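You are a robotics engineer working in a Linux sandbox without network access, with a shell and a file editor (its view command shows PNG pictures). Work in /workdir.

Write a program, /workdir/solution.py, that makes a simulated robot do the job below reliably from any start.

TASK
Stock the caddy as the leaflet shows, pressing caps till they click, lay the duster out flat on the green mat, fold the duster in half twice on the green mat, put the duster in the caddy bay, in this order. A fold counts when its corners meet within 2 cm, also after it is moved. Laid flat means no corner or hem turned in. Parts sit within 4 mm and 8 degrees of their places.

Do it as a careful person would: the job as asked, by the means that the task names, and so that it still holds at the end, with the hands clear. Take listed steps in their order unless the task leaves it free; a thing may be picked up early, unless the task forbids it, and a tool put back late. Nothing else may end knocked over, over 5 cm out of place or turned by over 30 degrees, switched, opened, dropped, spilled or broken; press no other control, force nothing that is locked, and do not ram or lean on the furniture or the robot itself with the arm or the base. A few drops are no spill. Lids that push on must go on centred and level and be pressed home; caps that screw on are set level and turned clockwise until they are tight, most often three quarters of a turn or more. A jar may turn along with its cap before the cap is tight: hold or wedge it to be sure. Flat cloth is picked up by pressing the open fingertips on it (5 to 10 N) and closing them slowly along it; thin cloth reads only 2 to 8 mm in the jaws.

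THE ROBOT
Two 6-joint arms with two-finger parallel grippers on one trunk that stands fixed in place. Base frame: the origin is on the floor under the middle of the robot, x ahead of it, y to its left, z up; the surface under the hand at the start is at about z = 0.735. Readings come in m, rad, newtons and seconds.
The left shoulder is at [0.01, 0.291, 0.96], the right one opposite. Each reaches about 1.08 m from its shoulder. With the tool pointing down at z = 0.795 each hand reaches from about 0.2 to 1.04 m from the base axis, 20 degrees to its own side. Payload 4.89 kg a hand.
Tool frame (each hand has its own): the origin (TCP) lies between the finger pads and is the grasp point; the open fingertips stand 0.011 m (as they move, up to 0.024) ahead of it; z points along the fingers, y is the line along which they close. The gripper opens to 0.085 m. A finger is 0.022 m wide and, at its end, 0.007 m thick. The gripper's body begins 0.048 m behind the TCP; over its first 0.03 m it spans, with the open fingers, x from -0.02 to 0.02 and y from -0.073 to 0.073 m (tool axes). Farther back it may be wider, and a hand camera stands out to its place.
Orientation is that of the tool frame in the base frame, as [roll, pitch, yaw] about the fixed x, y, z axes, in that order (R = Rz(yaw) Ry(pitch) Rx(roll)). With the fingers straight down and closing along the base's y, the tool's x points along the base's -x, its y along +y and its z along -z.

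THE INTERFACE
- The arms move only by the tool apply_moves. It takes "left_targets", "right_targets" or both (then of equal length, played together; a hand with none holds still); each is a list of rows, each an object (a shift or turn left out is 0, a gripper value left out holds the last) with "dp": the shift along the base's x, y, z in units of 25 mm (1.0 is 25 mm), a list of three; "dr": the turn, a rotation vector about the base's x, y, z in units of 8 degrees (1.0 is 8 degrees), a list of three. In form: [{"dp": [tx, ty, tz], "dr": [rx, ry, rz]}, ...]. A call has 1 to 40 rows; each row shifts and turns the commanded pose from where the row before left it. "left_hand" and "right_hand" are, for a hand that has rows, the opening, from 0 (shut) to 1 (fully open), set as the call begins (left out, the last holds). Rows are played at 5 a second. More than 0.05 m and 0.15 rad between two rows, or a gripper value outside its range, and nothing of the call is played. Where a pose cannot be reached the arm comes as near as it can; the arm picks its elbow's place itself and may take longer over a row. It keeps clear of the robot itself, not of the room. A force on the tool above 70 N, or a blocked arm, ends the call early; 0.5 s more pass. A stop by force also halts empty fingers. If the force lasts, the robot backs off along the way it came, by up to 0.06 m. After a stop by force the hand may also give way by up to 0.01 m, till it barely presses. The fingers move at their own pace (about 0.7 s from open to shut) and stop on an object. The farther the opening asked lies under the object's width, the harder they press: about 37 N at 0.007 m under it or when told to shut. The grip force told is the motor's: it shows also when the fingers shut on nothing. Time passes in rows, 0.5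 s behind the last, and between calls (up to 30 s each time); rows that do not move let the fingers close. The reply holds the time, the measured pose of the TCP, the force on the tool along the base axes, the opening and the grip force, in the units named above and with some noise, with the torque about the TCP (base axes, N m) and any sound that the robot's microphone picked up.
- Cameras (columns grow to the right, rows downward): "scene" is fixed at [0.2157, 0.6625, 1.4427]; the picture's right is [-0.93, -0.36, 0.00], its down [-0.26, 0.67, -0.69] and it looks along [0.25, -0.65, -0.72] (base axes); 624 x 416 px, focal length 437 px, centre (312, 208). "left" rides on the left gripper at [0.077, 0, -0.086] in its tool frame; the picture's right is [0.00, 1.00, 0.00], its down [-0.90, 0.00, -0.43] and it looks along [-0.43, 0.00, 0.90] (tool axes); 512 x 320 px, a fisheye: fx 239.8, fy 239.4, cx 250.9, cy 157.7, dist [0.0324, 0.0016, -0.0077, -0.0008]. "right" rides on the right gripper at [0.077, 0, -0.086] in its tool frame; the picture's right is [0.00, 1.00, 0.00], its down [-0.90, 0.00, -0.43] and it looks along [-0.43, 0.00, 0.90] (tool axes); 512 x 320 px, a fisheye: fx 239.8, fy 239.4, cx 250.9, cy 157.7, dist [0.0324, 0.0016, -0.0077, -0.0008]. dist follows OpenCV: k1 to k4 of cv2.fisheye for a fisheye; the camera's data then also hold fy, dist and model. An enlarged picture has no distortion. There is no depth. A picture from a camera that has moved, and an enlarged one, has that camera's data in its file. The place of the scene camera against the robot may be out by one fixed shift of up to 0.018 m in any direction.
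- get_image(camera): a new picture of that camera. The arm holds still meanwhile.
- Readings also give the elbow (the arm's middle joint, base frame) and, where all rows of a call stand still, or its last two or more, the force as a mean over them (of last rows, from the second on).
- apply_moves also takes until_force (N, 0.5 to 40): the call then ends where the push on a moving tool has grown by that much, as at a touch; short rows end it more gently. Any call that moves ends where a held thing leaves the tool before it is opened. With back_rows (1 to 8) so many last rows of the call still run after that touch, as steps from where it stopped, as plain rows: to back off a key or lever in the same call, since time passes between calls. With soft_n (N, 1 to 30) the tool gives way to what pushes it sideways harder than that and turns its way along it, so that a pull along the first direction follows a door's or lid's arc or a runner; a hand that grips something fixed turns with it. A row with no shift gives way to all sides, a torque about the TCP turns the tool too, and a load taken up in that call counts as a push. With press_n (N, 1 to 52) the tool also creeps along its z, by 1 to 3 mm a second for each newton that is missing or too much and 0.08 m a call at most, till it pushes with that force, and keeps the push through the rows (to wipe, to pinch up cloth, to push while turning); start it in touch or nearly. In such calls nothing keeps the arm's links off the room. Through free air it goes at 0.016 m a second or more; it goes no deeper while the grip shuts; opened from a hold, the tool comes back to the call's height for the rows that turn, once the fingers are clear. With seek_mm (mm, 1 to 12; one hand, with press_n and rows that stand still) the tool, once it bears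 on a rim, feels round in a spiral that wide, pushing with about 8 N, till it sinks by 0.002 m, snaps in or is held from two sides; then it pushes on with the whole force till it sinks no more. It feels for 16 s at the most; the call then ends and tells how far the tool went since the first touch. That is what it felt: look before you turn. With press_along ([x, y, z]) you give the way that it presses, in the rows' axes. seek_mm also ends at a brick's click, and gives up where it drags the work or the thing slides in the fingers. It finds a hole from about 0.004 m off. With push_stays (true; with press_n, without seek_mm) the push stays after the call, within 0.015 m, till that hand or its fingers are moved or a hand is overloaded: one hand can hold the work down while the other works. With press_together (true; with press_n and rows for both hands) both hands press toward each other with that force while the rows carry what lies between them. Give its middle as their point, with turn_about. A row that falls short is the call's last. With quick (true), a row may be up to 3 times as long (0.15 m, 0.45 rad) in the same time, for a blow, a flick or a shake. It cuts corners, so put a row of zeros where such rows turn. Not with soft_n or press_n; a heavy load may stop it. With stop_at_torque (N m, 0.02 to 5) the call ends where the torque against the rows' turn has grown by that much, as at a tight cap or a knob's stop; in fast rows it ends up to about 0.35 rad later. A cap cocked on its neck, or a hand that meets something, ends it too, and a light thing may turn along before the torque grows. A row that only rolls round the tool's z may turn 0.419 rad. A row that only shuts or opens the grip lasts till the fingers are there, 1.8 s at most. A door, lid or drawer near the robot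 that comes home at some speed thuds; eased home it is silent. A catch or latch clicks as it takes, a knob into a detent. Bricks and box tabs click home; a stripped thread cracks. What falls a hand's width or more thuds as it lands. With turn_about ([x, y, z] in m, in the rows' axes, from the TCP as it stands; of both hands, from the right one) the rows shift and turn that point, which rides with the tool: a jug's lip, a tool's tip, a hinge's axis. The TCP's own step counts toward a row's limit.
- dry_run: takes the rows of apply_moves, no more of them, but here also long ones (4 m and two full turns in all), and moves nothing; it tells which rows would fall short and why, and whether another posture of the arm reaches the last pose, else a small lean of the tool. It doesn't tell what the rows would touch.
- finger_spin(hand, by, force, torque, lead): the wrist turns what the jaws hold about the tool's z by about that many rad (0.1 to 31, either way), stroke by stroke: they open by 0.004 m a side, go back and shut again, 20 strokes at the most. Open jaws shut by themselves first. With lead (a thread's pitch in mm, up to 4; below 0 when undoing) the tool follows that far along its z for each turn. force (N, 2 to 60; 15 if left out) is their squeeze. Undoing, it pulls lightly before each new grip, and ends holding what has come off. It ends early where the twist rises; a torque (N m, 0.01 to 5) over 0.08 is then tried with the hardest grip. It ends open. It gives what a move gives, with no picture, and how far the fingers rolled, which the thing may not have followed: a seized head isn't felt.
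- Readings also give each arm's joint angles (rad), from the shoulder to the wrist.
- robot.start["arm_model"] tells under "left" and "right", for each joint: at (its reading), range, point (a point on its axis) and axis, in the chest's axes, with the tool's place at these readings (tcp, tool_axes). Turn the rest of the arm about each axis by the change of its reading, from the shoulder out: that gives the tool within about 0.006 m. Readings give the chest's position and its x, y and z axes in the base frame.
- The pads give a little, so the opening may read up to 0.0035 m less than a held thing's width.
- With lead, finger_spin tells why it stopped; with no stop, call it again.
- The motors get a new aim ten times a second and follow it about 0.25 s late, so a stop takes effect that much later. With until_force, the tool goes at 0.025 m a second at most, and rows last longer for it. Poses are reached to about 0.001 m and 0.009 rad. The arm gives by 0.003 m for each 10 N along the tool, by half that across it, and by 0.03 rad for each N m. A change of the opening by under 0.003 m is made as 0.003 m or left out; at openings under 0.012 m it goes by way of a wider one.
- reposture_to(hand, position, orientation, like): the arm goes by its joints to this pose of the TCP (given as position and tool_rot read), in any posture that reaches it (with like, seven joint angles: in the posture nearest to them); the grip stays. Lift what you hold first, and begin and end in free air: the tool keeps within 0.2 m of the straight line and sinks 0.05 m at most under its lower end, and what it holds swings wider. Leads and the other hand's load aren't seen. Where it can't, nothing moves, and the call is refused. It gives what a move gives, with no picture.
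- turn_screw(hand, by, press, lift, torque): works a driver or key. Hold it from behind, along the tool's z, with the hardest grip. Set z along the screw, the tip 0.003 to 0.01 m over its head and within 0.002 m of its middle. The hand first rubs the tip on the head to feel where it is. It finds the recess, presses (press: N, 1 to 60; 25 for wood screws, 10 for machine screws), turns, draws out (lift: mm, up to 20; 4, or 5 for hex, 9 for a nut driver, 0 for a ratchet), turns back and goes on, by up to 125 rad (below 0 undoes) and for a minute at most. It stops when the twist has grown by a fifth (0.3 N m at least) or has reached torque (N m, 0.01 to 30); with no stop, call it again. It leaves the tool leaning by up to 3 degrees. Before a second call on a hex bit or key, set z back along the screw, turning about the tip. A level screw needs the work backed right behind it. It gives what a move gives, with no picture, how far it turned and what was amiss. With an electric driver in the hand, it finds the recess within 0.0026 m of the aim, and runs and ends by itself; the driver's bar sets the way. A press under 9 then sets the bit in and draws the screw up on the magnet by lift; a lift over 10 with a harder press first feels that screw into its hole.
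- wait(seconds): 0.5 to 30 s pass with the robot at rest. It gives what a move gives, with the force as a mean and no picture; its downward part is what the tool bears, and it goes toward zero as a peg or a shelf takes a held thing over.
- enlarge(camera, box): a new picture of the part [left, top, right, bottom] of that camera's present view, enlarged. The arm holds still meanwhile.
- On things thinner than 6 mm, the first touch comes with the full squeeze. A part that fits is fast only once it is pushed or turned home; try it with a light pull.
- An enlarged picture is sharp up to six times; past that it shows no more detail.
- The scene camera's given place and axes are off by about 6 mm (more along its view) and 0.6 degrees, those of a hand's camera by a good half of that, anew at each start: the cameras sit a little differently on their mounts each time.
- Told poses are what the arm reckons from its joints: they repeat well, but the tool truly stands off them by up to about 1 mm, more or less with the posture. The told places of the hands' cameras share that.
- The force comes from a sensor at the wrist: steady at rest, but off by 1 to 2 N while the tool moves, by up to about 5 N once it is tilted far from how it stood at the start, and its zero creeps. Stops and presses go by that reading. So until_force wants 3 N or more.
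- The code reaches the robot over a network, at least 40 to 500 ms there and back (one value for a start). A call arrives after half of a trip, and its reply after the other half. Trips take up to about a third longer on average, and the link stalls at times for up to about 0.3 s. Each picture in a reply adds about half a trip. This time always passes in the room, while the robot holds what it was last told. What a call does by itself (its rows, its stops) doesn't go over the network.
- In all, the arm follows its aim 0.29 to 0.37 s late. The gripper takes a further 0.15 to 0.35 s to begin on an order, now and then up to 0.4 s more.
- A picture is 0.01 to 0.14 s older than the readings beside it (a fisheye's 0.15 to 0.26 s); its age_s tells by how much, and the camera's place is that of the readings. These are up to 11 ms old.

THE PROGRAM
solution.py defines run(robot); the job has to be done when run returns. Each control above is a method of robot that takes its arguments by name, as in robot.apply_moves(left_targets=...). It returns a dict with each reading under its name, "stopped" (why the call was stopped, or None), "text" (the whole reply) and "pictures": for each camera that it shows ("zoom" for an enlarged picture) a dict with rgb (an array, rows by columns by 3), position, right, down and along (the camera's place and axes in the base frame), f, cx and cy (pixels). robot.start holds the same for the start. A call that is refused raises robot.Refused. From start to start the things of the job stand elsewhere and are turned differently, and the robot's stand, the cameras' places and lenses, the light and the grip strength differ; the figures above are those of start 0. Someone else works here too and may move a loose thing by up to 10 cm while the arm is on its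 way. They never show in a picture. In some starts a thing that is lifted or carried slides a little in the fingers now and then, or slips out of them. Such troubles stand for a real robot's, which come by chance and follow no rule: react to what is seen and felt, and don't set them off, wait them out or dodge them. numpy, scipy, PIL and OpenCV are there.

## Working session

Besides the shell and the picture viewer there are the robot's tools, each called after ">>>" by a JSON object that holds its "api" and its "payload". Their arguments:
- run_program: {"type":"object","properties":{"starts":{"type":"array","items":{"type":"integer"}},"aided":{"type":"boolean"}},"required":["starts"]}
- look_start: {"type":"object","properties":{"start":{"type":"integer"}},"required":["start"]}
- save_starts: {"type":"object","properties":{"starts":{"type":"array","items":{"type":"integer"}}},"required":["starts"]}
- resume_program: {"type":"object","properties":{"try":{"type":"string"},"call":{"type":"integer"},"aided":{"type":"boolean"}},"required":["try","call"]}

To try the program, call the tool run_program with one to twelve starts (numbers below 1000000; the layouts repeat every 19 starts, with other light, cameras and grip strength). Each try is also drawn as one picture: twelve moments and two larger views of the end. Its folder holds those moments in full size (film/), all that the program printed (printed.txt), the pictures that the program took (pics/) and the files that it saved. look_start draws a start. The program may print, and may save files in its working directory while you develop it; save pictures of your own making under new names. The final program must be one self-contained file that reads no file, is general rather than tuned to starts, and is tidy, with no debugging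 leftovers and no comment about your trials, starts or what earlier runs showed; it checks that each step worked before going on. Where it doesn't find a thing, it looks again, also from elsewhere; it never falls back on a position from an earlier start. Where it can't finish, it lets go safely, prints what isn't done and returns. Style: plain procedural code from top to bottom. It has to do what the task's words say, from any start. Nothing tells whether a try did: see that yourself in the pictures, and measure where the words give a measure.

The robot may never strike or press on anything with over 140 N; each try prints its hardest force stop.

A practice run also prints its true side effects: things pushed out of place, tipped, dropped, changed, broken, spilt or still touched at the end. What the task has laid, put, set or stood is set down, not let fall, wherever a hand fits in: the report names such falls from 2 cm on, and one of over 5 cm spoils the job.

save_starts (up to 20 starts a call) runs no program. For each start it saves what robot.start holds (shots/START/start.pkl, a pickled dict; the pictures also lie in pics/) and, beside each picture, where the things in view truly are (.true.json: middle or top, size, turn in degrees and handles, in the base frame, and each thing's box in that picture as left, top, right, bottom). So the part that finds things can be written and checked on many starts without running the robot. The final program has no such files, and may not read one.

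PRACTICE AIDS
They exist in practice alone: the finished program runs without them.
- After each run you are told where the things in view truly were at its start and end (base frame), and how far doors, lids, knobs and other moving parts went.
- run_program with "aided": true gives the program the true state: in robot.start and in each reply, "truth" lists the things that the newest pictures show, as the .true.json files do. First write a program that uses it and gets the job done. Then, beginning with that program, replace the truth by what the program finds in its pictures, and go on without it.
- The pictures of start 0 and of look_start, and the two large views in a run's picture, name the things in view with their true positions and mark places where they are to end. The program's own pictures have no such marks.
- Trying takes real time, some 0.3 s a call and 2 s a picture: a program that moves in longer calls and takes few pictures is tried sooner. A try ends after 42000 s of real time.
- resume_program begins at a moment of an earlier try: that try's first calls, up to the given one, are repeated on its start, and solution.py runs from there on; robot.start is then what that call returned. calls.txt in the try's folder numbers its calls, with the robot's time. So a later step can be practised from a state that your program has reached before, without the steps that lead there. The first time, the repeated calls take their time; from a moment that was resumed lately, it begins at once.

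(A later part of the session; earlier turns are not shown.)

```bash
cd /workdir && ls && cat build.py && cat src/p1_base.py
```

```text
__pycache__
build.py
cal.py
colstat.py
devlib.py
hv.py
lg.sh
log.txt
mont.py
mounts.pkl
mv.py
pics
prof.py
runs
shots
solution.py
src
start0
t_find.py
truth.py
v
vw.py
import sys,os,re
parts=[f for f in ('p1_base','p2_parts','p3_cloth','p4_run') if os.path.exists(f'src/{f}.py')]
s='\n\n'.join(open(f'src/{f}.py').read() for f in parts)
if sys.argv[1]=='final':
    s=''.join(l for l in s.splitlines(True) if not re.match(r'\s*log(_\w+)?\(',l))
else:
    s+='\n\n'+open('src/dev_head.py').read()+'\n'+open(sys.argv[2]).read()
compile(s,'solution.py','exec'); open('solution.py','w').write(s)
"""Stock the cleaning caddy, spread the duster, fold it twice and put it in the caddy bay.

A hand's pose is six numbers: the TCP (x, y, z), the yaw of the tool, and its lean, a level
vector that points where the fingers point and is as long as their angle from straight down.
"""
import cv2
import numpy as np
from scipy import ndimage
from scipy.optimize import least_squares
from scipy.spatial import ConvexHull
from scipy.spatial.transform import Rotation

TABLE = 0.735
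OPEN = 0.085
CLEAR = 0.93
UP = np.array([0.0, 0.0, 1.0])
SIDE = {"left": 1, "right": -1}
OTHER = {"left": "right", "right": "left"}
DOWN = np.diag([-1.0, 1.0, -1.0])
LENS = np.array([0.077, 0.0, -0.086])
LENS_AXES = np.array([[0.0, -0.903, -0.43], [1.0, 0.0, 0.0], [0.0, -0.43, 0.903]])

# Hue from and to, in degrees, and the least and most saturation.
PAINTS = {"red": (345, 17, 0.45, 2), "orange": (17, 30, 0.62, 2), "brown": (25, 41, 0.42, 0.75),
          "yellow": (38, 64, 0.55, 2), "green": (78, 122, 0.40, 2), "mat": (112, 160, 0.17, 0.45),
          "teal": (160, 198, 0.25, 2), "blue": (198, 240, 0.20, 2)}

bot = {}


# ---------------------------------------------------------------- geometry

def heading(angle):
    return np.array([np.cos(angle), np.sin(angle), 0.0])


def bearing(vector):
    return np.arctan2(vector[1], vector[0])


def spin(angle):
    return Rotation.from_rotvec([0.0, 0.0, angle]).as_matrix()


def wrap(angle, period=2 * np.pi):
    return (angle + period / 2) % period - period / 2


def length(vector):
    return np.linalg.norm(vector, axis=-1)


def unit(vector):
    return vector / (length(vector)[..., None] + 1e-12)


def at_height(point, z):
    return np.array([point[0], point[1], z])


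def pose(point, yaw=0.0, lean=0.0, toward=None):
    """The fingers lean toward the bearing given, or else away from the hand's camera."""
    way = heading(yaw if toward is None else toward)
    return np.array([*point, yaw, lean * way[0], lean * way[1]])


def shifted(start, shift):
    return start + np.array([*shift, 0.0, 0.0, 0.0])


def tool_axes(where):
    return Rotation.from_rotvec([where[5], -where[4], 0.0]).as_matrix() @ spin(where[3]) @ DOWN


# ---------------------------------------------------------------- readings and moves

def here(hand):
    now = bot["now"]
    axes = Rotation.from_euler("xyz", now[hand + "_tool_rot"]).as_matrix()
    lean = unit(axes[:2, 2]) * np.arccos(np.clip(-axes[2, 2], -1, 1))
    twist = Rotation.from_rotvec([lean[1], -lean[0], 0.0]).as_matrix().T @ axes @ DOWN
    joints = now[hand + "_joint angles"]
    wound = SIDE[hand] * (joints[6] - joints[0])
    return np.array([*now[hand + "_position"], wound + wrap(bearing(twist[:, 0]) - wound), *lean])


def gap(hand):
    return bot["now"][hand + "_gripper_width"]


def force(hand):
    return np.array(bot["now"][hand + "_force"])


def easy_yaw(hand, point):
    """The yaw at which the wrist stands in the middle of its range."""
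    reach = np.array([point[0] - 0.06, point[1] - 0.42 * SIDE[hand]])
    return bearing(reach) + SIDE[hand] * np.arcsin(min(1.0, 0.13 / length(reach)))


def rows_through(start, path):
    rows = []
    for before, after in zip([start, *path], path):
        turn = Rotation.from_matrix(tool_axes(after) @ tool_axes(before).T).as_rotvec()
        rows.append({"dp": ((after[:3] - before[:3]) / 0.025).tolist(),
                     "dr": (turn / np.radians(8)).tolist()})
    return rows


def play(paths, jaws=None, **options):
    """Run the hands through lists of poses; returns why they were stopped, or None."""
    rows = {hand: rows_through(here(hand), path) for hand, path in paths.items()}
    for hand, opening in (jaws or {}).items():
        options[hand + "_hand"] = float(np.clip(opening / OPEN, 0, 1))
    count = len(next(iter(rows.values())))
    calls = -(-count // 40)
    for k in range(calls):
        part = slice(k * count // calls, (k + 1) * count // calls)
        targets = {hand + "_targets": rows[hand][part] for hand in rows}
        bot["now"] = bot["robot"].apply_moves(**targets, **options)
        bot["clicks"] += sum(line.startswith("heard") and ("snap" in line or "click" in line)
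                             for line in bot["now"]["text"].splitlines())
        stopped = bot["now"]["stopped"]
        if stopped and ("passed its limit" in stopped or "blocked" in stopped):
            raise RuntimeError("an arm ran into something")
        if stopped:
            return stopped
    return None


def line(starts, goals, step=0.045, turn=0.13, ease=0.0):
    """Straight paths of equal length; ease, up to 1, softens their start and end."""
    need = max(max(length(goals[h][:3] - starts[h][:3]) / step,
                   (abs(goals[h][3] - starts[h][3]) + length(goals[h][4:] - starts[h][4:])) / turn)
               for h in goals)
    count = max(1, int(np.ceil(need * (1 + ease))))
    share = np.arange(1, count + 1) / count
    share = share - ease * np.sin(2 * np.pi * share) / (2 * np.pi)
    return {h: [starts[h] + s * (goals[h] - starts[h]) for s in share] for h in goals}


def route(stops, **pace):
    """One path through several sets of goals."""
    starts = {hand: here(hand) for hand in stops[0]}
    paths = {hand: [] for hand in starts}
    for goals in stops:
        for hand, part in line(starts, goals, **pace).items():
            paths[hand] += part
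        starts = goals
    return paths


def move(*stops, jaws=None, **pace):
    """Go through the goals; False if something left the fingers on the way."""
    if play(route(stops, **pace), jaws):
        return False
    for _ in range(2):
        if max(length(here(hand)[:3] - goal[:3]) for hand, goal in stops[-1].items()) < 0.015:
            return True
        play(route(stops[-1:], step=0.02))
    raise RuntimeError("a hand can't get to where it is needed")


def reachable(*stops):
    paths = route(stops, step=0.25, turn=0.6)
    targets = {hand + "_targets": rows_through(here(hand), paths[hand]) for hand in paths}
    return "every row is in reach" in bot["robot"].dry_run(**targets)["text"]


def stay(hands, rows=2, jaws=None, **options):
    return play({hand: [here(hand)] * rows for hand in hands}, jaws, **options)


def set_jaws(jaws):
    stay(list(jaws), 2, jaws)


def feel(goals, newtons, step=0.005):
    """Creep toward the goals; True if something was met on the way."""
    return play(route([goals], step=step), until_force=newtons) is not None


def parked(hand):
    return pose([0.46, 0.50 * SIDE[hand] + 0.08, 1.10])


def park(*hands):
    """Rise clear of everything on the table, then go aside."""
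    lifted = {hand: here(hand) for hand in hands}
    for where in lifted.values():
        where[2] = max(where[2], 0.95)
    move(lifted, {hand: parked(hand) for hand in hands})


# ---------------------------------------------------------------- cameras

def corrected(view, mount):
    """The view with its camera shifted and turned by mount, in the tool's axes."""
    told = np.array([view["right"], view["down"], view["along"]]).T
    return dict(view, origin=view["position"] + view["tool"] @ mount[:3],
                axes=Rotation.from_rotvec(view["tool"] @ mount[3:]).as_matrix() @ told)


def project(view, points):
    x, y, z = np.moveaxis((points - view["origin"]) @ view["axes"], -1, 0)
    if view.get("model") != "fisheye":
        z = np.maximum(z, 1e-4)
        return np.stack([view["cx"] + view["f"] * x / z, view["cy"] + view["f"] * y / z], -1)
    off = np.hypot(x, y) + 1e-12
    angle = np.arctan2(off, z)
    scale = angle * np.polyval([*view["dist"][::-1], 1.0], angle ** 2) / off
    return np.stack([view["cx"] + view["f"] * x * scale, view["cy"] + view["fy"] * y * scale], -1)


def look(hand, point, size):
    """An enlarged picture of a field of that size round the point."""
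    where = here(hand)
    axes = tool_axes(where)
    lens = dict(bot["lens"][hand], origin=where[:3] + axes @ LENS, axes=axes @ LENS_AXES)
    half = min(158.0, lens["f"] * np.arctan(size / 2 / length(point - lens["origin"])))
    u, v = np.clip(project(lens, point), half, np.array([512, 320]) - half)
    box = [float(edge) for edge in (u - half, v - half, u + half, v + half)]
    picture = bot["robot"].enlarge(camera=hand, box=box)["pictures"]["zoom"]
    view = dict(picture, tool=axes, size=size, colour=picture["rgb"].astype(np.float32) * bot["balance"][hand])
    log_view(view)
    return corrected(view, bot["mount"][hand])


def viewpoint(point, distance, yaw=0.0, slant=0.0, toward=None):
    """The pose from which the camera sees the point clear of the fingers, at that slant from above."""
    where = pose([0.0, 0.0, 0.0], yaw, slant, toward)
    where[4:] -= 0.15 * heading(yaw)[:2]
    where[:3] = point - tool_axes(where) @ (LENS + distance * np.array([-np.sin(0.15), 0.0, np.cos(0.15)]))
    return where


def look_from(hand, point, distance, yaw=0.0, slant=0.0, toward=None, field=0.74):
    """Rise, go to that viewpoint or one like it that is in reach, and take a picture.

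    field is the picture's size as a share of the distance."""
    start = here(hand)
    risen = shifted(start, UP * max(0.0, CLEAR - start[2]))
    goals = [viewpoint(point, distance, yaw + turn, slant * share, toward)
             for share in (1.0, 0.6) for turn in (0.0, 0.7, -0.7, 1.4, -1.4)]
    goals += [viewpoint(point, distance, yaw, slant + more) for more in (0.3, 0.6)]
    goal = next((goal for goal in goals if reachable({hand: risen}, {hand: goal})), None)
    if goal is not None:
        move({hand: risen}, {hand: goal})
        stay([hand], 1)
    return look(hand, point, field * distance)


def sample(image, pixels):
    pixels = pixels.astype(np.float32)
    return cv2.remap(image, pixels[..., 0], pixels[..., 1], cv2.INTER_LINEAR)


def plan_view(view, centre, half, z, cell=0.001):
    """The picture laid out on a level plane: its colours, and the place of each cell."""
    steps = np.arange(half, -half, -cell)
    x, y = np.meshgrid(centre[0] + steps, centre[1] + steps, indexing="ij")
    places = np.stack([x, y, np.full_like(x, z)], -1)
    return sample(view["colour"], project(view, places)), places


def tint(colour):
    """Hue in degrees, saturation from 0 to 1, and brightness."""
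    soft = cv2.GaussianBlur(colour, (3, 3), 0)
    return np.moveaxis(cv2.cvtColor(soft, cv2.COLOR_RGB2HSV), -1, 0)


def paint(colour, name):
    hue, saturation, brightness = tint(colour)
    if name == "black":
        return brightness < 0.3 * np.percentile(brightness, 90)
    hue_from, hue_to, least, most = PAINTS[name]
    return ((hue - hue_from) % 360 < (hue_to - hue_from) % 360) & (least < saturation) & (saturation < most) & (brightness > 20)


def largest(mask):
    labels, count = ndimage.label(mask)
    if count == 0:
        return mask
    return labels == 1 + np.argmax(np.bincount(labels.ravel())[1:])


def on_level(view, pixel, z):
    """Where the line of sight through a pixel meets that height."""
    ray = view["axes"] @ [pixel[0] - view["cx"], pixel[1] - view["cy"], view["f"]]
    return view["origin"] + ray * (z - view["origin"][2]) / min(ray[2], -1e-6)
```

```bash
cd /workdir && cat src/p2_parts.py
```

```text
# ---------------------------------------------------------------- shapes of the rigid things

def turned(*pieces):
    """A round thing as convex pieces, each given by its paint and its (height, radius) steps in mm."""
    circle = np.array([heading(k * np.pi / 12) for k in range(24)])
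    return [(name, np.vstack([r * circle + z * UP for z, r in steps]) / 1000) for name, *steps in pieces]


def block(xs, ys, zs):
    return np.array([[x, y, z] for x in xs for y in ys for z in zs]) / 1000


PARTS = {
    "bottle": dict(socket=0, lead=0.014, grip=0.058, width=0.034, shape=turned(
        (None, (0, 17), (22, 17)), ("teal", (22, 17), (60, 17)), (None, (60, 17), (68, 17), (72.5, 13)),
        ("black", (72.5, 6.5), (82, 6.3), (88, 5)))),
    "bottle cap": dict(socket=0, lead=0.016, onto="bottle", seat=0.0725, grip=0.028, width=0.027, shape=turned(
        ("teal", (0, 13.3), (21.5, 13.3), (25, 11.5)))),
    "tube": dict(socket=1, lead=0.014, grip=0.055, width=0.028, shape=turned(
        (None, (0, 14), (23, 14)), ("red", (23, 14), (50, 14)), (None, (50, 14), (57, 14)),
        (None, (57, 11.5), (64, 11.5), (70, 9)))),
    "tube cap": dict(socket=1, lead=0.013, onto="tube", seat=0.057, grip=0.027, width=0.031, shape=turned(
        ("red", (0, 15.4), (18.5, 15.4), (20, 14.5)))),
    "brush": dict(socket=2, lead=0.014, grip=0.071, width=0.021, shape=turned(
        ("brown", (0, 11), (39, 11)), ("brown", (39, 11), (42, 14), (45, 14)), (None, (45, 10.3), (56.5, 10.3)),
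        ("black", (56.5, 10.2), (70, 10.2), (79, 9.3)))),
    "brush cap": dict(socket=2, lead=0.035, onto="brush", seat=0.045, grip=0.036, width=0.028, shape=turned(
        ("green", (0, 14), (37.5, 14), (40, 12.5)))),
    "blower": dict(socket=3, lead=0.014, grip=0.061, width=0.043, shape=turned(
        ("orange", (0, 13.3), (18, 13.3)),
        ("orange", (18, 13.3), (27, 18.5), (37, 21), (46, 21.5), (56, 19.8), (66, 15), (72.5, 4.5)),
        ("black", (72.5, 4.3), (104, 2)))),
}

# The caddy's own axes start under the middle of the bay, with x toward the sockets.
SOCKETS = np.array([[125.7, 74.0, 6.0], [125.7, 26.0, 6.0], [125.7, -18.2, 6.0], [125.7, -68.3, 6.0]]) / 1000
CADDY = [("blue", block((-101, 101), (-101, 101), (0, 24.8))), ("blue", block((101, 150), (-101, 101), (0, 5))),
         *[("blue", turned((None, (0, radius), (14, radius)))[0][1] + socket)
           for socket, radius in zip(SOCKETS, (21, 18, 15, 17.5))]]

# Ways in which a fit may shift and turn a thing.
SHIFT_X, SHIFT_Y, SHIFT_Z, TURN_X, TURN_Y, TURN_Z = np.eye(6)


# ---------------------------------------------------------------- fitting shapes to pictures

def thing(shape, place, axes):
    return {"shape": shape, "place": np.array(place, float), "axes": axes}


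def nudged(item, change):
    return thing(item["shape"], item["place"] + change[:3], Rotation.from_rotvec(change[3:]).as_matrix() @ item["axes"])


def point_of(item, own):
    return item["place"] + own @ item["axes"].T


def paints_of(item):
    return sorted({name for name, _ in item["shape"] if name})


def mask_of(view, name):
    """Where the picture shows that paint; the lettering on the labels is filled in."""
    if name not in view:
        view[name] = paint(view["colour"], name)
        if name in ("teal", "red"):
            across = 1 + 2 * round(0.0012 * len(view[name]) / view["size"])
            brush = cv2.getStructuringElement(cv2.MORPH_ELLIPSE, (across, across))
            view[name] = cv2.morphologyEx(view[name].astype(np.uint8), cv2.MORPH_CLOSE, brush) > 0
    return view[name]


def beyond(view, item, name, pixels):
    """How far, in mm, each pixel lies outside what the thing would show of that paint."""
    eye = (view["origin"] - item["place"]) @ item["axes"][:, 2]
    outside = np.full(len(pixels), 1e3)
    for own_name, points in sorted(item["shape"], key=lambda piece: -abs(piece[1][:, 2].mean() - eye)):
        sides = ConvexHull(project(view, point_of(item, points))).equations
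        off = (pixels @ sides[:, :2].T + sides[:, 2]).max(1)
        outside = np.minimum(outside, off) if own_name == name else np.maximum(outside, -off)
    depth = (point_of(item, item["shape"][-1][1].mean(0) / 2) - view["origin"]) @ view["axes"][:, 2]
    return outside * 1000 * depth / view["f"]


def borders(view, item, within):
    """For each of the thing's paints, the pixels on that paint's border close to where it is expected."""
    found = []
    for name in paints_of(item):
        mask = mask_of(view, name)
        border = ndimage.binary_dilation(mask) & ~ndimage.binary_erosion(mask, border_value=1)
        pixels = np.argwhere(border)[:, ::-1].astype(float)
        pixels = pixels[np.abs(beyond(view, item, name, pixels)) < within]
        found.append((name, pixels[::1 + len(pixels) // 300]))
    return found


def fit(views, item, freedoms, reach=8.0):
    """Move the thing, in the ways that it is free to, until its outlines lie on those in the pictures."""
    ways = np.array(freedoms) * [1e-3, 1e-3, 1e-3, 0.02, 0.02, 0.02]
    for within in (reach, reach / 2.5, reach / 6):
        seen = [(view, *border) for view in views for border in borders(view, item, within)]

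        def misses(amounts):
            moved = nudged(item, amounts @ ways)
            return np.concatenate([0.05 * amounts, *(beyond(view, moved, name, pixels) for view, name, pixels in seen)])

        best = least_squares(misses, np.zeros(len(ways)), loss="cauchy", f_scale=within / 4, max_nfev=12)
        item = nudged(item, best.x @ ways)
    return item


def pixels_round(view, item):
    corners = project(view, point_of(item, np.vstack([points for _, points in item["shape"]])))
    low, high = corners.min(0), corners.max(0)
    return np.stack(np.meshgrid(*np.linspace(1.2 * low - 0.2 * high, 1.2 * high - 0.2 * low, 48).T), -1).reshape(-1, 2)


def likeness(views, item):
    """From 0 to 1, how well the pictures show the thing at that place."""
    common = either = 0
    for view in views:
        pixels = pixels_round(view, item)
        for name in paints_of(item):
            painted = sample(mask_of(view, name).astype(np.uint8), pixels[None])[0] > 0
            off = beyond(view, item, name, pixels)
            common += (painted & (off < 0)).sum()
            either += ((off < 0) | (painted & (off < 5))).sum()
    return common / max(either, 1)


def floor_at(point):
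    """The height of the table, or of the bay's floor if the point is over it."""
    caddy = bot["caddy"]
    own = (point - caddy["place"]) @ caddy["axes"]
    return caddy["place"][2] + 0.006 if np.abs(own[:2]).max() < 0.096 else TABLE


def lying_axes(way):
    return np.array([-UP, heading(way + np.pi / 2), heading(way)]).T


def lies(item):
    return abs(item["axes"][2, 2]) < 0.7


def middle_of(item):
    return point_of(item, item["shape"][-1][1][:, 2].max() / 2 * UP)


def refit(views, item, reach=8.0):
    """The part fitted anew where it rests, with its likeness."""
    item = fit(views, item, [SHIFT_X, SHIFT_Y, TURN_Z] if lies(item) else [SHIFT_X, SHIFT_Y], reach)
    return dict(item, likeness=likeness(views, item))


def centred_on(view, item, name, pixel):
    """The thing slid along the table until what it shows of that paint is centred on the pixel."""
    pixels = pixels_round(view, item)
    shown = pixels[beyond(view, item, name, pixels) < 0.5]
    if len(shown) == 0:
        return item
    z = middle_of(item)[2]
    return dict(item, place=item["place"] + on_level(view, pixel, z) - on_level(view, shown.mean(0), z))


def sightings(views, name):
    """Every patch of the part's paint in the first view, taken as that part standing and as that part lying."""
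    view, shape = views[0], PARTS[name]["shape"]
    main = next(paint_name for paint_name, _ in shape if paint_name)
    height, radius = shape[-1][1][:, 2].max(), max(points[:, 0].max() for _, points in shape)
    labels, count = ndimage.label(ndimage.binary_closing(mask_of(view, main), iterations=3))
    found = []
    for k in range(1, count + 1):
        pixels = np.argwhere(labels == k)[:, ::-1]
        spot = on_level(view, pixels.mean(0), TABLE + height / 2)
        if not 0.6e-4 < len(pixels) * (length(spot - view["origin"]) / view["f"]) ** 2 < 35e-4:
            continue
        foot = at_height(spot, floor_at(spot))
        guesses = [thing(shape, foot + radius * UP - height / 2 * heading(way), lying_axes(way))
                   for way in np.arange(12) * np.pi / 6]
        upright, *fallen = [centred_on(view, item, main, pixels.mean(0)) for item in [thing(shape, foot, np.eye(3)), *guesses]]
        found += [refit(views, upright), refit(views, max(fallen, key=lambda item: likeness(views, item)))]
    return found


# ---------------------------------------------------------------- finding the caddy and the parts

def locate_caddy(hand):
    """Look for the caddy from high up; its lettering tells which end is the bay."""
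    for x, y in ((0.48, -0.05), (0.50, -0.25), (0.50, 0.15), (0.65, -0.10)):
        spot = np.array([x, y, TABLE])
        colour, places = plan_view(look_from(hand, spot, 0.55, 0.0, 0.15, field=1.5), spot, 0.33, TABLE + 0.015, 0.003)
        blue = largest(ndimage.binary_opening(paint(colour, "blue"), iterations=2))
        if blue.sum() < 1000:
            continue
        spot = places[blue].mean(0)
        view = look_from(hand, spot, 0.48, easy_yaw(hand, spot), 0.1)
        colour, places = plan_view(view, spot, 0.22, TABLE + 0.02, 0.002)
        blue = largest(ndimage.binary_opening(paint(colour, "blue"), iterations=2))
        if blue.sum() < 5000:
            continue
        centre, sides, angle = cv2.minAreaRect((places[blue][:, :2] * 1000).astype(np.float32))
        way = np.radians(angle) + (np.pi / 2 if sides[1] > sides[0] else 0.0)
        ends = [thing(CADDY, at_height(np.array(centre) / 1000, TABLE + 0.001) - 0.0245 * heading(w), spin(w))
                for w in (way, way + np.pi)]
        letters = np.array([[[u, v, 0.006] for u in np.arange(-0.01, 0.01, 0.001) for v in np.arange(-0.03, 0.03, 0.001)]])
        caddy = min(ends, key=lambda end: sample(mask_of(view, "blue").astype(np.uint8),
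                                                 project(view, point_of(end, letters))).sum())
        caddy = fit([view], caddy, [SHIFT_X, SHIFT_Y, TURN_Z], 16.0)
        log("caddy", caddy["place"].round(4), likeness([view], caddy))
        if likeness([view], caddy) > 0.75:
            bot["caddy"] = caddy
            return view
    raise RuntimeError("the caddy is not to be seen")


def calibrate(hand):
    """Find the camera's colour cast, and how it sits on the hand, from several looks at the caddy."""
    views = [locate_caddy(hand)]
    blue = np.median(views[0]["colour"][mask_of(views[0], "blue")], axis=0)
    bot["balance"][hand] = (np.array([0.737, 1.0, 1.328]) * blue[1] / blue).astype(np.float32)
    caddy = bot["caddy"]
    for swing, aside in ((-1.4, 0.06), (-0.4, -0.07), (0.4, 0.07), (1.4, -0.06)):
        yaw = easy_yaw(hand, caddy["place"]) + swing
        spot = point_of(caddy, np.array([0.025, 0.0, 0.0])) + aside * heading(yaw + np.pi / 2) - 0.03 * heading(yaw)
        views.append(look_from(hand, spot, 0.30, yaw, 0.25, field=1.5))
    spread = np.array([0.003] * 3 + [0.006] * 3 + [0.02, 0.02, 0.0, 0.008, 0.008, 0.2])
    change = np.zeros(12)
    for within in (14.0, 5.0, 2.0):
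        seen = [borders(corrected(view, change[:6]), nudged(caddy, change[6:]), within)[0][1] for view in views]

        def misses(amounts):
            moved = nudged(caddy, (amounts * spread)[6:])
            return np.concatenate([0.3 * amounts, *(beyond(corrected(view, (amounts * spread)[:6]), moved, "blue", pixels)
                                                    for view, pixels in zip(views, seen))])

        best = least_squares(misses, change / np.maximum(spread, 1e-9), loss="cauchy", f_scale=within / 4, max_nfev=15)
        change = best.x * spread
    log("calibrated", hand, (change * 1000).round(1), np.median(np.abs(best.fun)).round(2))
    bot["mount"][hand], bot["caddy"] = change[:6], nudged(caddy, change[6:])


def track_caddy(view):
    """Fit the caddy anew; False if the picture's blue does not keep to its outline."""
    caddy = fit([view], bot["caddy"], [SHIFT_X, SHIFT_Y, TURN_Z], 10.0)
    pixels = np.argwhere(largest(mask_of(view, "blue")))[::40, ::-1].astype(float)
    if len(pixels) < 200:
        return False
    off = beyond(view, caddy, "blue", pixels)
    log("track", ((caddy["place"] - bot["caddy"]["place"]) * 1000).round(1), (off > 2).mean().round(3), (np.abs(off) < 2).mean().round(3))
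    if (off > 2).mean() > 0.015 or (np.abs(off) < 2).mean() < 0.01:
        return False
    bot["caddy"] = caddy
    return True


def socket_point(name, height=0.0):
    return point_of(bot["caddy"], SOCKETS[PARTS[name]["socket"]] + height * UP)


def inspect(name, spot):
    """Look at a spot from aslant and from above; the part if it is there, and the view from above."""
    yaw = easy_yaw("right", spot)
    views = [look_from("right", spot, 0.30, yaw, 0.5, field=0.5), look_from("right", spot, 0.33, yaw)]
    rivals = [other for other in PARTS if PARTS[other]["socket"] == PARTS[name]["socket"] and other not in bot["stocked"]]
    found = [(item["likeness"] - 0.02 * lies(item), other, item) for other in rivals for item in sightings(views, other)
             if length((middle_of(item) - spot)[:2]) < 0.035]
    log("inspect", name, [(other, lies(item), round(merit, 2)) for merit, other, item in found])
    merit, other, item = max(found, key=lambda entry: entry[0], default=(0.0, None, None))
    return (item, views[1]) if other == name and merit > 0.5 else None


def find(name, guess=None):
    """Find a loose part: at the guess, then in the pictures at hand, then in new ones from all round."""
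    found = guess is not None and inspect(name, guess)
    if found:
        return found
    lookouts = [(0.55, -0.30, 0.3), (0.38, -0.16, 1.2), (0.72, -0.16, 0.6), (0.72, -0.46, 0.0), (0.38, -0.46, -0.9),
                (0.55, -0.30, -1.2), (0.52, 0.05, 0.9), (0.35, -0.30, 2.0), (0.78, -0.30, 0.3), (0.55, -0.62, -0.5),
                (0.52, 0.25, 1.0), (0.55, -0.10, 2.0)]
    views, tried = list(bot["survey"]), []
    for lookout in [None, *lookouts]:
        if lookout:
            views = [look_from("right", np.array([*lookout[:2], 0.76]), 0.50, lookout[2], 0.55, field=0.85)]
            bot["survey"] = bot["survey"][-5:] + views
        seen = [(item["likeness"] * (0.55 if lies(item) and name != "brush cap" else 1.0), middle_of(item))
                for view in views for item in sightings([view], name)]
        for merit, spot in sorted(seen, key=lambda entry: -entry[0]):
            taken = tried + [socket_point(other, 0.04) for other in bot["stocked"]]
            if merit < 0.35 or any(length((spot - other)[:2]) < 0.025 for other in taken):
                continue
            tried.append(spot)
            found = spot[0] > 0.15 and length(spot[:2] - [0.06, -0.42]) < 0.92 and inspect(name, spot)
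            if found:
                return found
    raise RuntimeError(f"the {name} is not to be found")


def clutter(view, centre, item=None):
    """A blurred plan of what stands round the centre, leaving out the given part."""
    colour, places = plan_view(view, centre, 0.3, TABLE + 0.01, 0.003)
    _, saturation, brightness = tint(colour)
    level = np.log(brightness + 10)
    edges = ndimage.maximum_filter(level, 3) - ndimage.minimum_filter(level, 3) > 0.25
    mat = ndimage.binary_dilation(paint(colour, "mat"), iterations=2)
    busy = (edges | (saturation > 0.45) | paint(colour, "blue") | paint(colour, "black")) & ~mat
    busy &= ndimage.binary_erosion(brightness > 0, iterations=2)
    if item:
        whole = dict(item, shape=[("any", points) for _, points in item["shape"]])
        busy &= beyond(view, whole, "any", project(view, places).reshape(-1, 2)).reshape(busy.shape) > 7
    log_picture("clutter", colour * (1 - 0.6 * busy[..., None]))
    return ndimage.gaussian_filter(busy.astype(np.float32), 2.5), places[0, 0]


def crowding(plan, where, opening):
    """How much of the clutter lies under the low parts of a hand at that pose."""
    busy, corner = plan
    reach = opening * 500
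    hand = np.vstack([block((-11, 0, 11), (-reach - 10, -reach, reach, reach + 10), (20, 0)),
                      block((-20, 0, 20), (-70, -55, -40, 40, 55, 70), (-48,)),
                      block((40, 60, 80, 100), (-22, 0, 22), (-66,)), block((-40, 0, 40), (-40, 0, 40), (-110, -150))])
    points = where[:3] + hand @ tool_axes(where).T
    lowness = np.clip((TABLE + 0.13 - points[:, 2]) / 0.1, 0, 1) ** 2
    return lowness @ ndimage.map_coordinates(busy, ((corner - points)[:, :2] / 0.003).T, order=1)


# ---------------------------------------------------------------- stocking the caddy

def grasp(name, item, plan):
    """Close the right hand on the part from above and lift it; returns how it sits in the tool's axes."""
    part = PARTS[name]
    opening = min(OPEN, part["width"] + 0.026)

    def grip_at(item, yaw):
        if lies(item):
            return pose(middle_of(item) + 0.015 * UP, yaw)
        return pose(at_height(item["place"], floor_at(item["place"]) + part["grip"]), yaw)

    easy = easy_yaw("right", item["place"])
    turns = np.arange(-2.2, 2.21, 0.2)
    if lies(item):
        turns = [turn for turn in wrap(bearing(item["axes"][:, 2]) - easy + np.array([0.0, np.pi])) if abs(turn) < 2.7]
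    turns = sorted(turns, key=lambda turn: crowding(plan, grip_at(item, easy + turn), opening) + 0.05 * abs(turn))
    yaw = next((easy + turn for turn in turns
                if reachable(*({"right": shifted(grip_at(item, easy + turn), rise * UP)} for rise in (0.14, 0.07, 0.0)))), None)
    if yaw is None:
        raise RuntimeError(f"the {name} is out of reach")
    move({"right": pose(at_height(grip_at(item, yaw), 0.90), yaw)}, jaws={"right": opening})
    stay(["right"], 1)
    item = refit([look("right", middle_of(item), 0.13)], item)
    log("hover", name, round(item["likeness"], 2), "yaw", round(yaw - easy, 1), "crowd", crowding(plan, grip_at(item, yaw), opening).round(2))
    log_error(name, item)
    if item["likeness"] < 0.5:
        return None
    if lies(item):
        yaw += wrap(bearing(item["axes"][:, 2]) - yaw, np.pi)
    goal = grip_at(item, yaw)
    move({"right": pose(at_height(goal, goal[2] + (0.9 - goal[2]) * 0.7), yaw)}, step=0.02)
    there = not feel({"right": goal}, 5) and refit([look("right", middle_of(item), 0.12)], item)
    log("down", there and (round(there["likeness"], 2), ((there["place"] - item["place"]) * 1000).round(1)))
    if there and there["likeness"] > 0.45 and length(there["place"] - item["place"]) < 0.004:
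        set_jaws({"right": part["width"] - 0.008})
        log("gripped", gap("right"), bot["now"]["right_grip_force"])
        if abs(gap("right") - part["width"]) < 0.0045:
            start = here("right")
            axes = tool_axes(start)
            own = thing(item["shape"], (item["place"] - start[:3]) @ axes * [1, 0, 1], axes.T @ item["axes"])
            if move({"right": pose(at_height(start, start[2] + 0.02), yaw)},
                    {"right": pose(at_height(start, start[2] + 0.135), yaw)}, step=0.03):
                return own
            return None
    set_jaws({"right": opening})
    move({"right": pose(at_height(here("right"), CLEAR), yaw)})
    return None


def in_hand(own, where=None):
    where = here("right") if where is None else where
    axes = tool_axes(where)
    return thing(own["shape"], where[:3] + axes @ own["place"], axes @ own["axes"])


def check_hold(name, own):
    """Look at what the hand holds; how it sits now, or None if it is gone."""
    held, start = in_hand(own), here("right")
    axes = tool_axes(start)
    view = look("right", middle_of(held), 0.12)
    freedoms = [[*axes[:, 0], 0, 0, 0], [*axes[:, 2], 0, 0, 0], [0, 0, 0, *axes[:, 1]]]
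    fitted = fit([view], held, freedoms, 10.0)
    log("hold", round(likeness([view], held), 2), round(likeness([view], fitted), 2), ((middle_of(fitted) - middle_of(held)) @ axes * 1000).round(1), np.degrees(Rotation.from_matrix(fitted["axes"] @ held["axes"].T).as_rotvec() @ axes[:, 1]).round(1), gap("right"))
    log_held(name, held)
    return own


def pose_to_set(own, point, yaw):
    """The pose at which the held part stands upright with its foot at the point."""
    axis = own["axes"][:, 2]
    where = pose([0.0, 0.0, 0.0], yaw, np.arctan2(-axis[0], -axis[2]))
    where[:3] = point - in_hand(own, where)["place"]
    return where


def release(width):
    set_jaws({"right": width + 0.016})
    start = here("right")
    move({"right": shifted(start, 0.05 * UP)}, {"right": pose(at_height(start, CLEAR), start[3])}, step=0.03)


def clear_spot():
    """A free place on the table, and a yaw, for turning a part over."""
    centre = np.array([0.50, -0.30, TABLE])
    plan = clutter(look_from("right", centre, 0.55, 0.0), centre)
    spots = [(centre + [x, y, 0.025], yaw) for x in np.arange(-0.08, 0.1, 0.02) for y in np.arange(-0.08, 0.1, 0.02)
             for yaw in (-1.2, -0.6, 0.6, 1.2, 1.8)]
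    spots.sort(key=lambda spot: sum(crowding(plan, pose(*spot, lean), width)
                                    for lean in (-0.8, 0.0, 0.8) for width in (0.0, OPEN)))
    return spots


def stand_up(name, own, spots):
    """Lay the held part down in a free place, grip it aslant and give it a quarter turn."""
    part = PARTS[name]
    sense = -1 if own["axes"][0, 2] > 0.7 else 1
    middle = middle_of(own)

    def leaning(spot, yaw, lean):
        where = pose([0.0, 0.0, 0.0], yaw, sense * lean)
        where[:3] = spot - 0.015 * tool_axes(where)[:, 2]
        return where

    spot, yaw = next((spot, yaw) for spot, yaw in spots
                     if reachable(*({"right": leaning(spot + rise * UP, yaw, lean)}
                                    for rise, lean in ((0.15, 0.0), (0.0, -np.pi / 4), (0.05, np.pi / 4)))))
    if not move({"right": pose(at_height(spot, 0.90), yaw)}, {"right": pose(spot + 0.045 * UP, yaw)}):
        return spot
    feel({"right": pose(at_height(spot, TABLE + 0.02), yaw)}, 4)
    spot = at_height(spot, here("right")[2] - middle[2] + 0.001)
    log("laid", spot.round(4), force("right"), sense)
    set_jaws({"right": part["width"] + 0.008})
    move(*({"right": leaning(spot, yaw, lean)} for lean in -np.pi / 4 * np.arange(1, 5) / 4), turn=0.1)
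    log("leant", force("right"))
    set_jaws({"right": part["width"] - 0.008})
    log("regrip", gap("right"))
    tall = own["shape"][-1][1][:, 2].max()
    raised = at_height(spot, TABLE + tall / 2 + 0.025)
    if move({"right": leaning(raised, yaw, -np.pi / 4)},
            *({"right": leaning(raised, yaw, lean)} for lean in np.pi / 4 * np.arange(-2, 3) / 2), turn=0.1):
        feel({"right": leaning(at_height(spot, TABLE + 0.008), yaw, np.pi / 4)}, 4)
    log("stood", here("right")[2].round(4), force("right"))
    set_jaws({"right": part["width"] + 0.02})
    move({"right": shifted(here("right"), 0.04 * UP - 0.04 * tool_axes(here("right"))[:, 2])},
         {"right": pose(at_height(spot, CLEAR), yaw)}, step=0.03)
    return spot


def open_end_first(item):
    """The lying cap with its axis pointing away from the end that shows the dark bore."""
    middle, easy = middle_of(item), easy_yaw("right", item["place"])
    flipped = thing(item["shape"], 2 * middle - item["place"], spin(np.pi) @ item["axes"])
    best = (0.0, item)
    for facing, other in ((item, flipped), (flipped, item)):
        toward = bearing(facing["axes"][:, 2])
        if best[0] > 0.8 or not reachable({"right": viewpoint(middle, 0.3, easy, 0.6, toward)}):
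            continue
        view = look_from("right", middle, 0.3, easy, 0.6, toward, 0.35)
        facing = refit([view], facing)
        disc = np.array([[[x, y, 0.0] for x in (-0.004, -0.002, 0.0, 0.002) for y in (-0.003, 0.0, 0.003)]])
        end, side = [np.median(sample(view["colour"], project(view, points)).max(-1))
                     for points in (point_of(facing, disc), middle + 0.013 * UP + disc)]
        log("end", round(facing["likeness"], 2), round(end / side, 2))
        best = max(best, (facing["likeness"], facing if end < 0.52 * side else other), key=lambda entry: entry[0])
    return best[1]


def pick_up(name):
    """Get the part into the right hand, upright; returns how it sits there."""
    guess = None
    for _ in range(8):
        item, view = find(name, guess)
        guess = middle_of(item)
        plan = clutter(view, guess, item)
        if lies(item) and "onto" in PARTS[name]:
            item = open_end_first(item)
        spots = clear_spot() if lies(item) else None
        own = grasp(name, item, plan)
        if own and spots:
            guess = stand_up(name, own, spots)
        elif own:
            return own
    raise RuntimeError(f"the {name} can't be picked up")


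def row_yaw():
    """A yaw at which the fingers close across the row of sockets."""
    easy = easy_yaw("right", bot["caddy"]["place"])
    return easy + wrap(bearing(bot["caddy"]["axes"][:, 1]) - easy, np.pi)


def hover_over_socket(name, own):
    """Carry the part over its socket and see where the caddy is now; False if the part is lost on the way."""
    for _ in range(3):
        start = here("right")
        over = pose_to_set(own, at_height(socket_point(name), 0.875), row_yaw())
        if not move({"right": shifted(start, UP * max(0.0, over[2] - start[2]))}, {"right": over}, ease=0.3):
            return False
        stay(["right"], 1)
        if track_caddy(look("right", bot["caddy"]["place"], 1.0)):
            return True
        locate_caddy("right")
    raise RuntimeError("the caddy can't be made out")


def put_in(name, own):
    """Set the held part into its socket, or the held cap onto its part."""
    part = PARTS[name]
    seat = part.get("seat", 0.0)
    for aside in ((0.0, 0.0), (0.0, 0.0), (0.003, 0.0), (-0.003, 0.0), (0.0, 0.003), (0.0, -0.003)):
        own = hover_over_socket(name, own) and check_hold(name, own)
        if not own:
            return False
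        log_caddy(name)
        goal = pose_to_set(own, socket_point(name, seat) + spin(row_yaw()) @ [*aside, 0.0], row_yaw())
        if not move({"right": shifted(goal, (part["lead"] + 0.012) * UP)}, step=0.03):
            return False
        feel({"right": shifted(goal, -0.004 * UP)}, 4)
        log("touch", ((here("right") - goal)[:3] * 1000).round(1), force("right"))
        for _ in range(5):
            before = here("right")[2]
            if before - goal[2] < 0.002 or gap("right") < 0.01:
                break
            stay(["right"], 4, press_n=10, soft_n=1)
            log("ease", ((here("right") - goal)[:3] * 1000).round(1), force("right"))
            if before - here("right")[2] < 0.0003:
                break
        if gap("right") < 0.01:
            return False
        if here("right")[2] - goal[2] < 0.45 * part["lead"]:
            release(part["width"])
            return True
    raise RuntimeError(f"the {name} won't go into its place")


def press_cap(name):
    """Push on the cap's top with the shut fingertips, harder each time, until it clicks."""
    top = pose(socket_point(name, PARTS[name]["seat"] + PARTS[name]["shape"][-1][1][:, 2].max() + 0.024), row_yaw())
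    move({"right": shifted(top, 0.05 * UP)}, {"right": shifted(top, 0.014 * UP)}, jaws={"right": 0.006}, step=0.03)
    clicks = bot["clicks"]
    feel({"right": shifted(top, -0.006 * UP)}, 4)
    for newtons in (15, 25, 35, 45, 52, 52):
        if bot["clicks"] > clicks or here("right")[2] < top[2] - 0.005:
            break
        stay(["right"], 5, press_n=newtons)
        log("press", newtons, ((here("right") - top)[:3] * 1000).round(1), force("right"))
    move({"right": shifted(here("right"), 0.05 * UP)}, step=0.03)


def in_place(name):
    """Look across the row of sockets: does the part stand in its place?"""
    part = PARTS[name]
    easy = easy_yaw("right", bot["caddy"]["place"])
    across = easy + wrap(bearing(bot["caddy"]["axes"][:, 0]) - easy, np.pi)
    look_from("right", socket_point(name, 0.04), 0.30, across, 0.5, field=0.1)
    if not track_caddy(look("right", bot["caddy"]["place"], 1.0)):
        locate_caddy("right")
        look_from("right", socket_point(name, 0.04), 0.30, across, 0.5, field=0.1)
    expected = thing(part["shape"], socket_point(name, part.get("seat", 0.0)), bot["caddy"]["axes"])
    view = look("right", middle_of(expected), 0.14)
    seen = refit([view], expected)
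    log("in place?", name, round(seen["likeness"], 2), ((seen["place"] - expected["place"]) * 1000).round(1))
    return seen["likeness"] > 0.5 and length(seen["place"] - expected["place"]) < 0.004


def stock_caddy():
    for name, part in PARTS.items():
        for _ in range(6):
            own = pick_up(name)
            clicks = bot["clicks"]
            if put_in(name, own) and in_place(name):
                break
        else:
            raise RuntimeError(f"the {name} is not in its place")
        if "onto" in part:
            press_cap(name)
            if bot["clicks"] == clicks:
                log("NO CLICK")
        bot["stocked"].append(name)
        log_placed(name)
```

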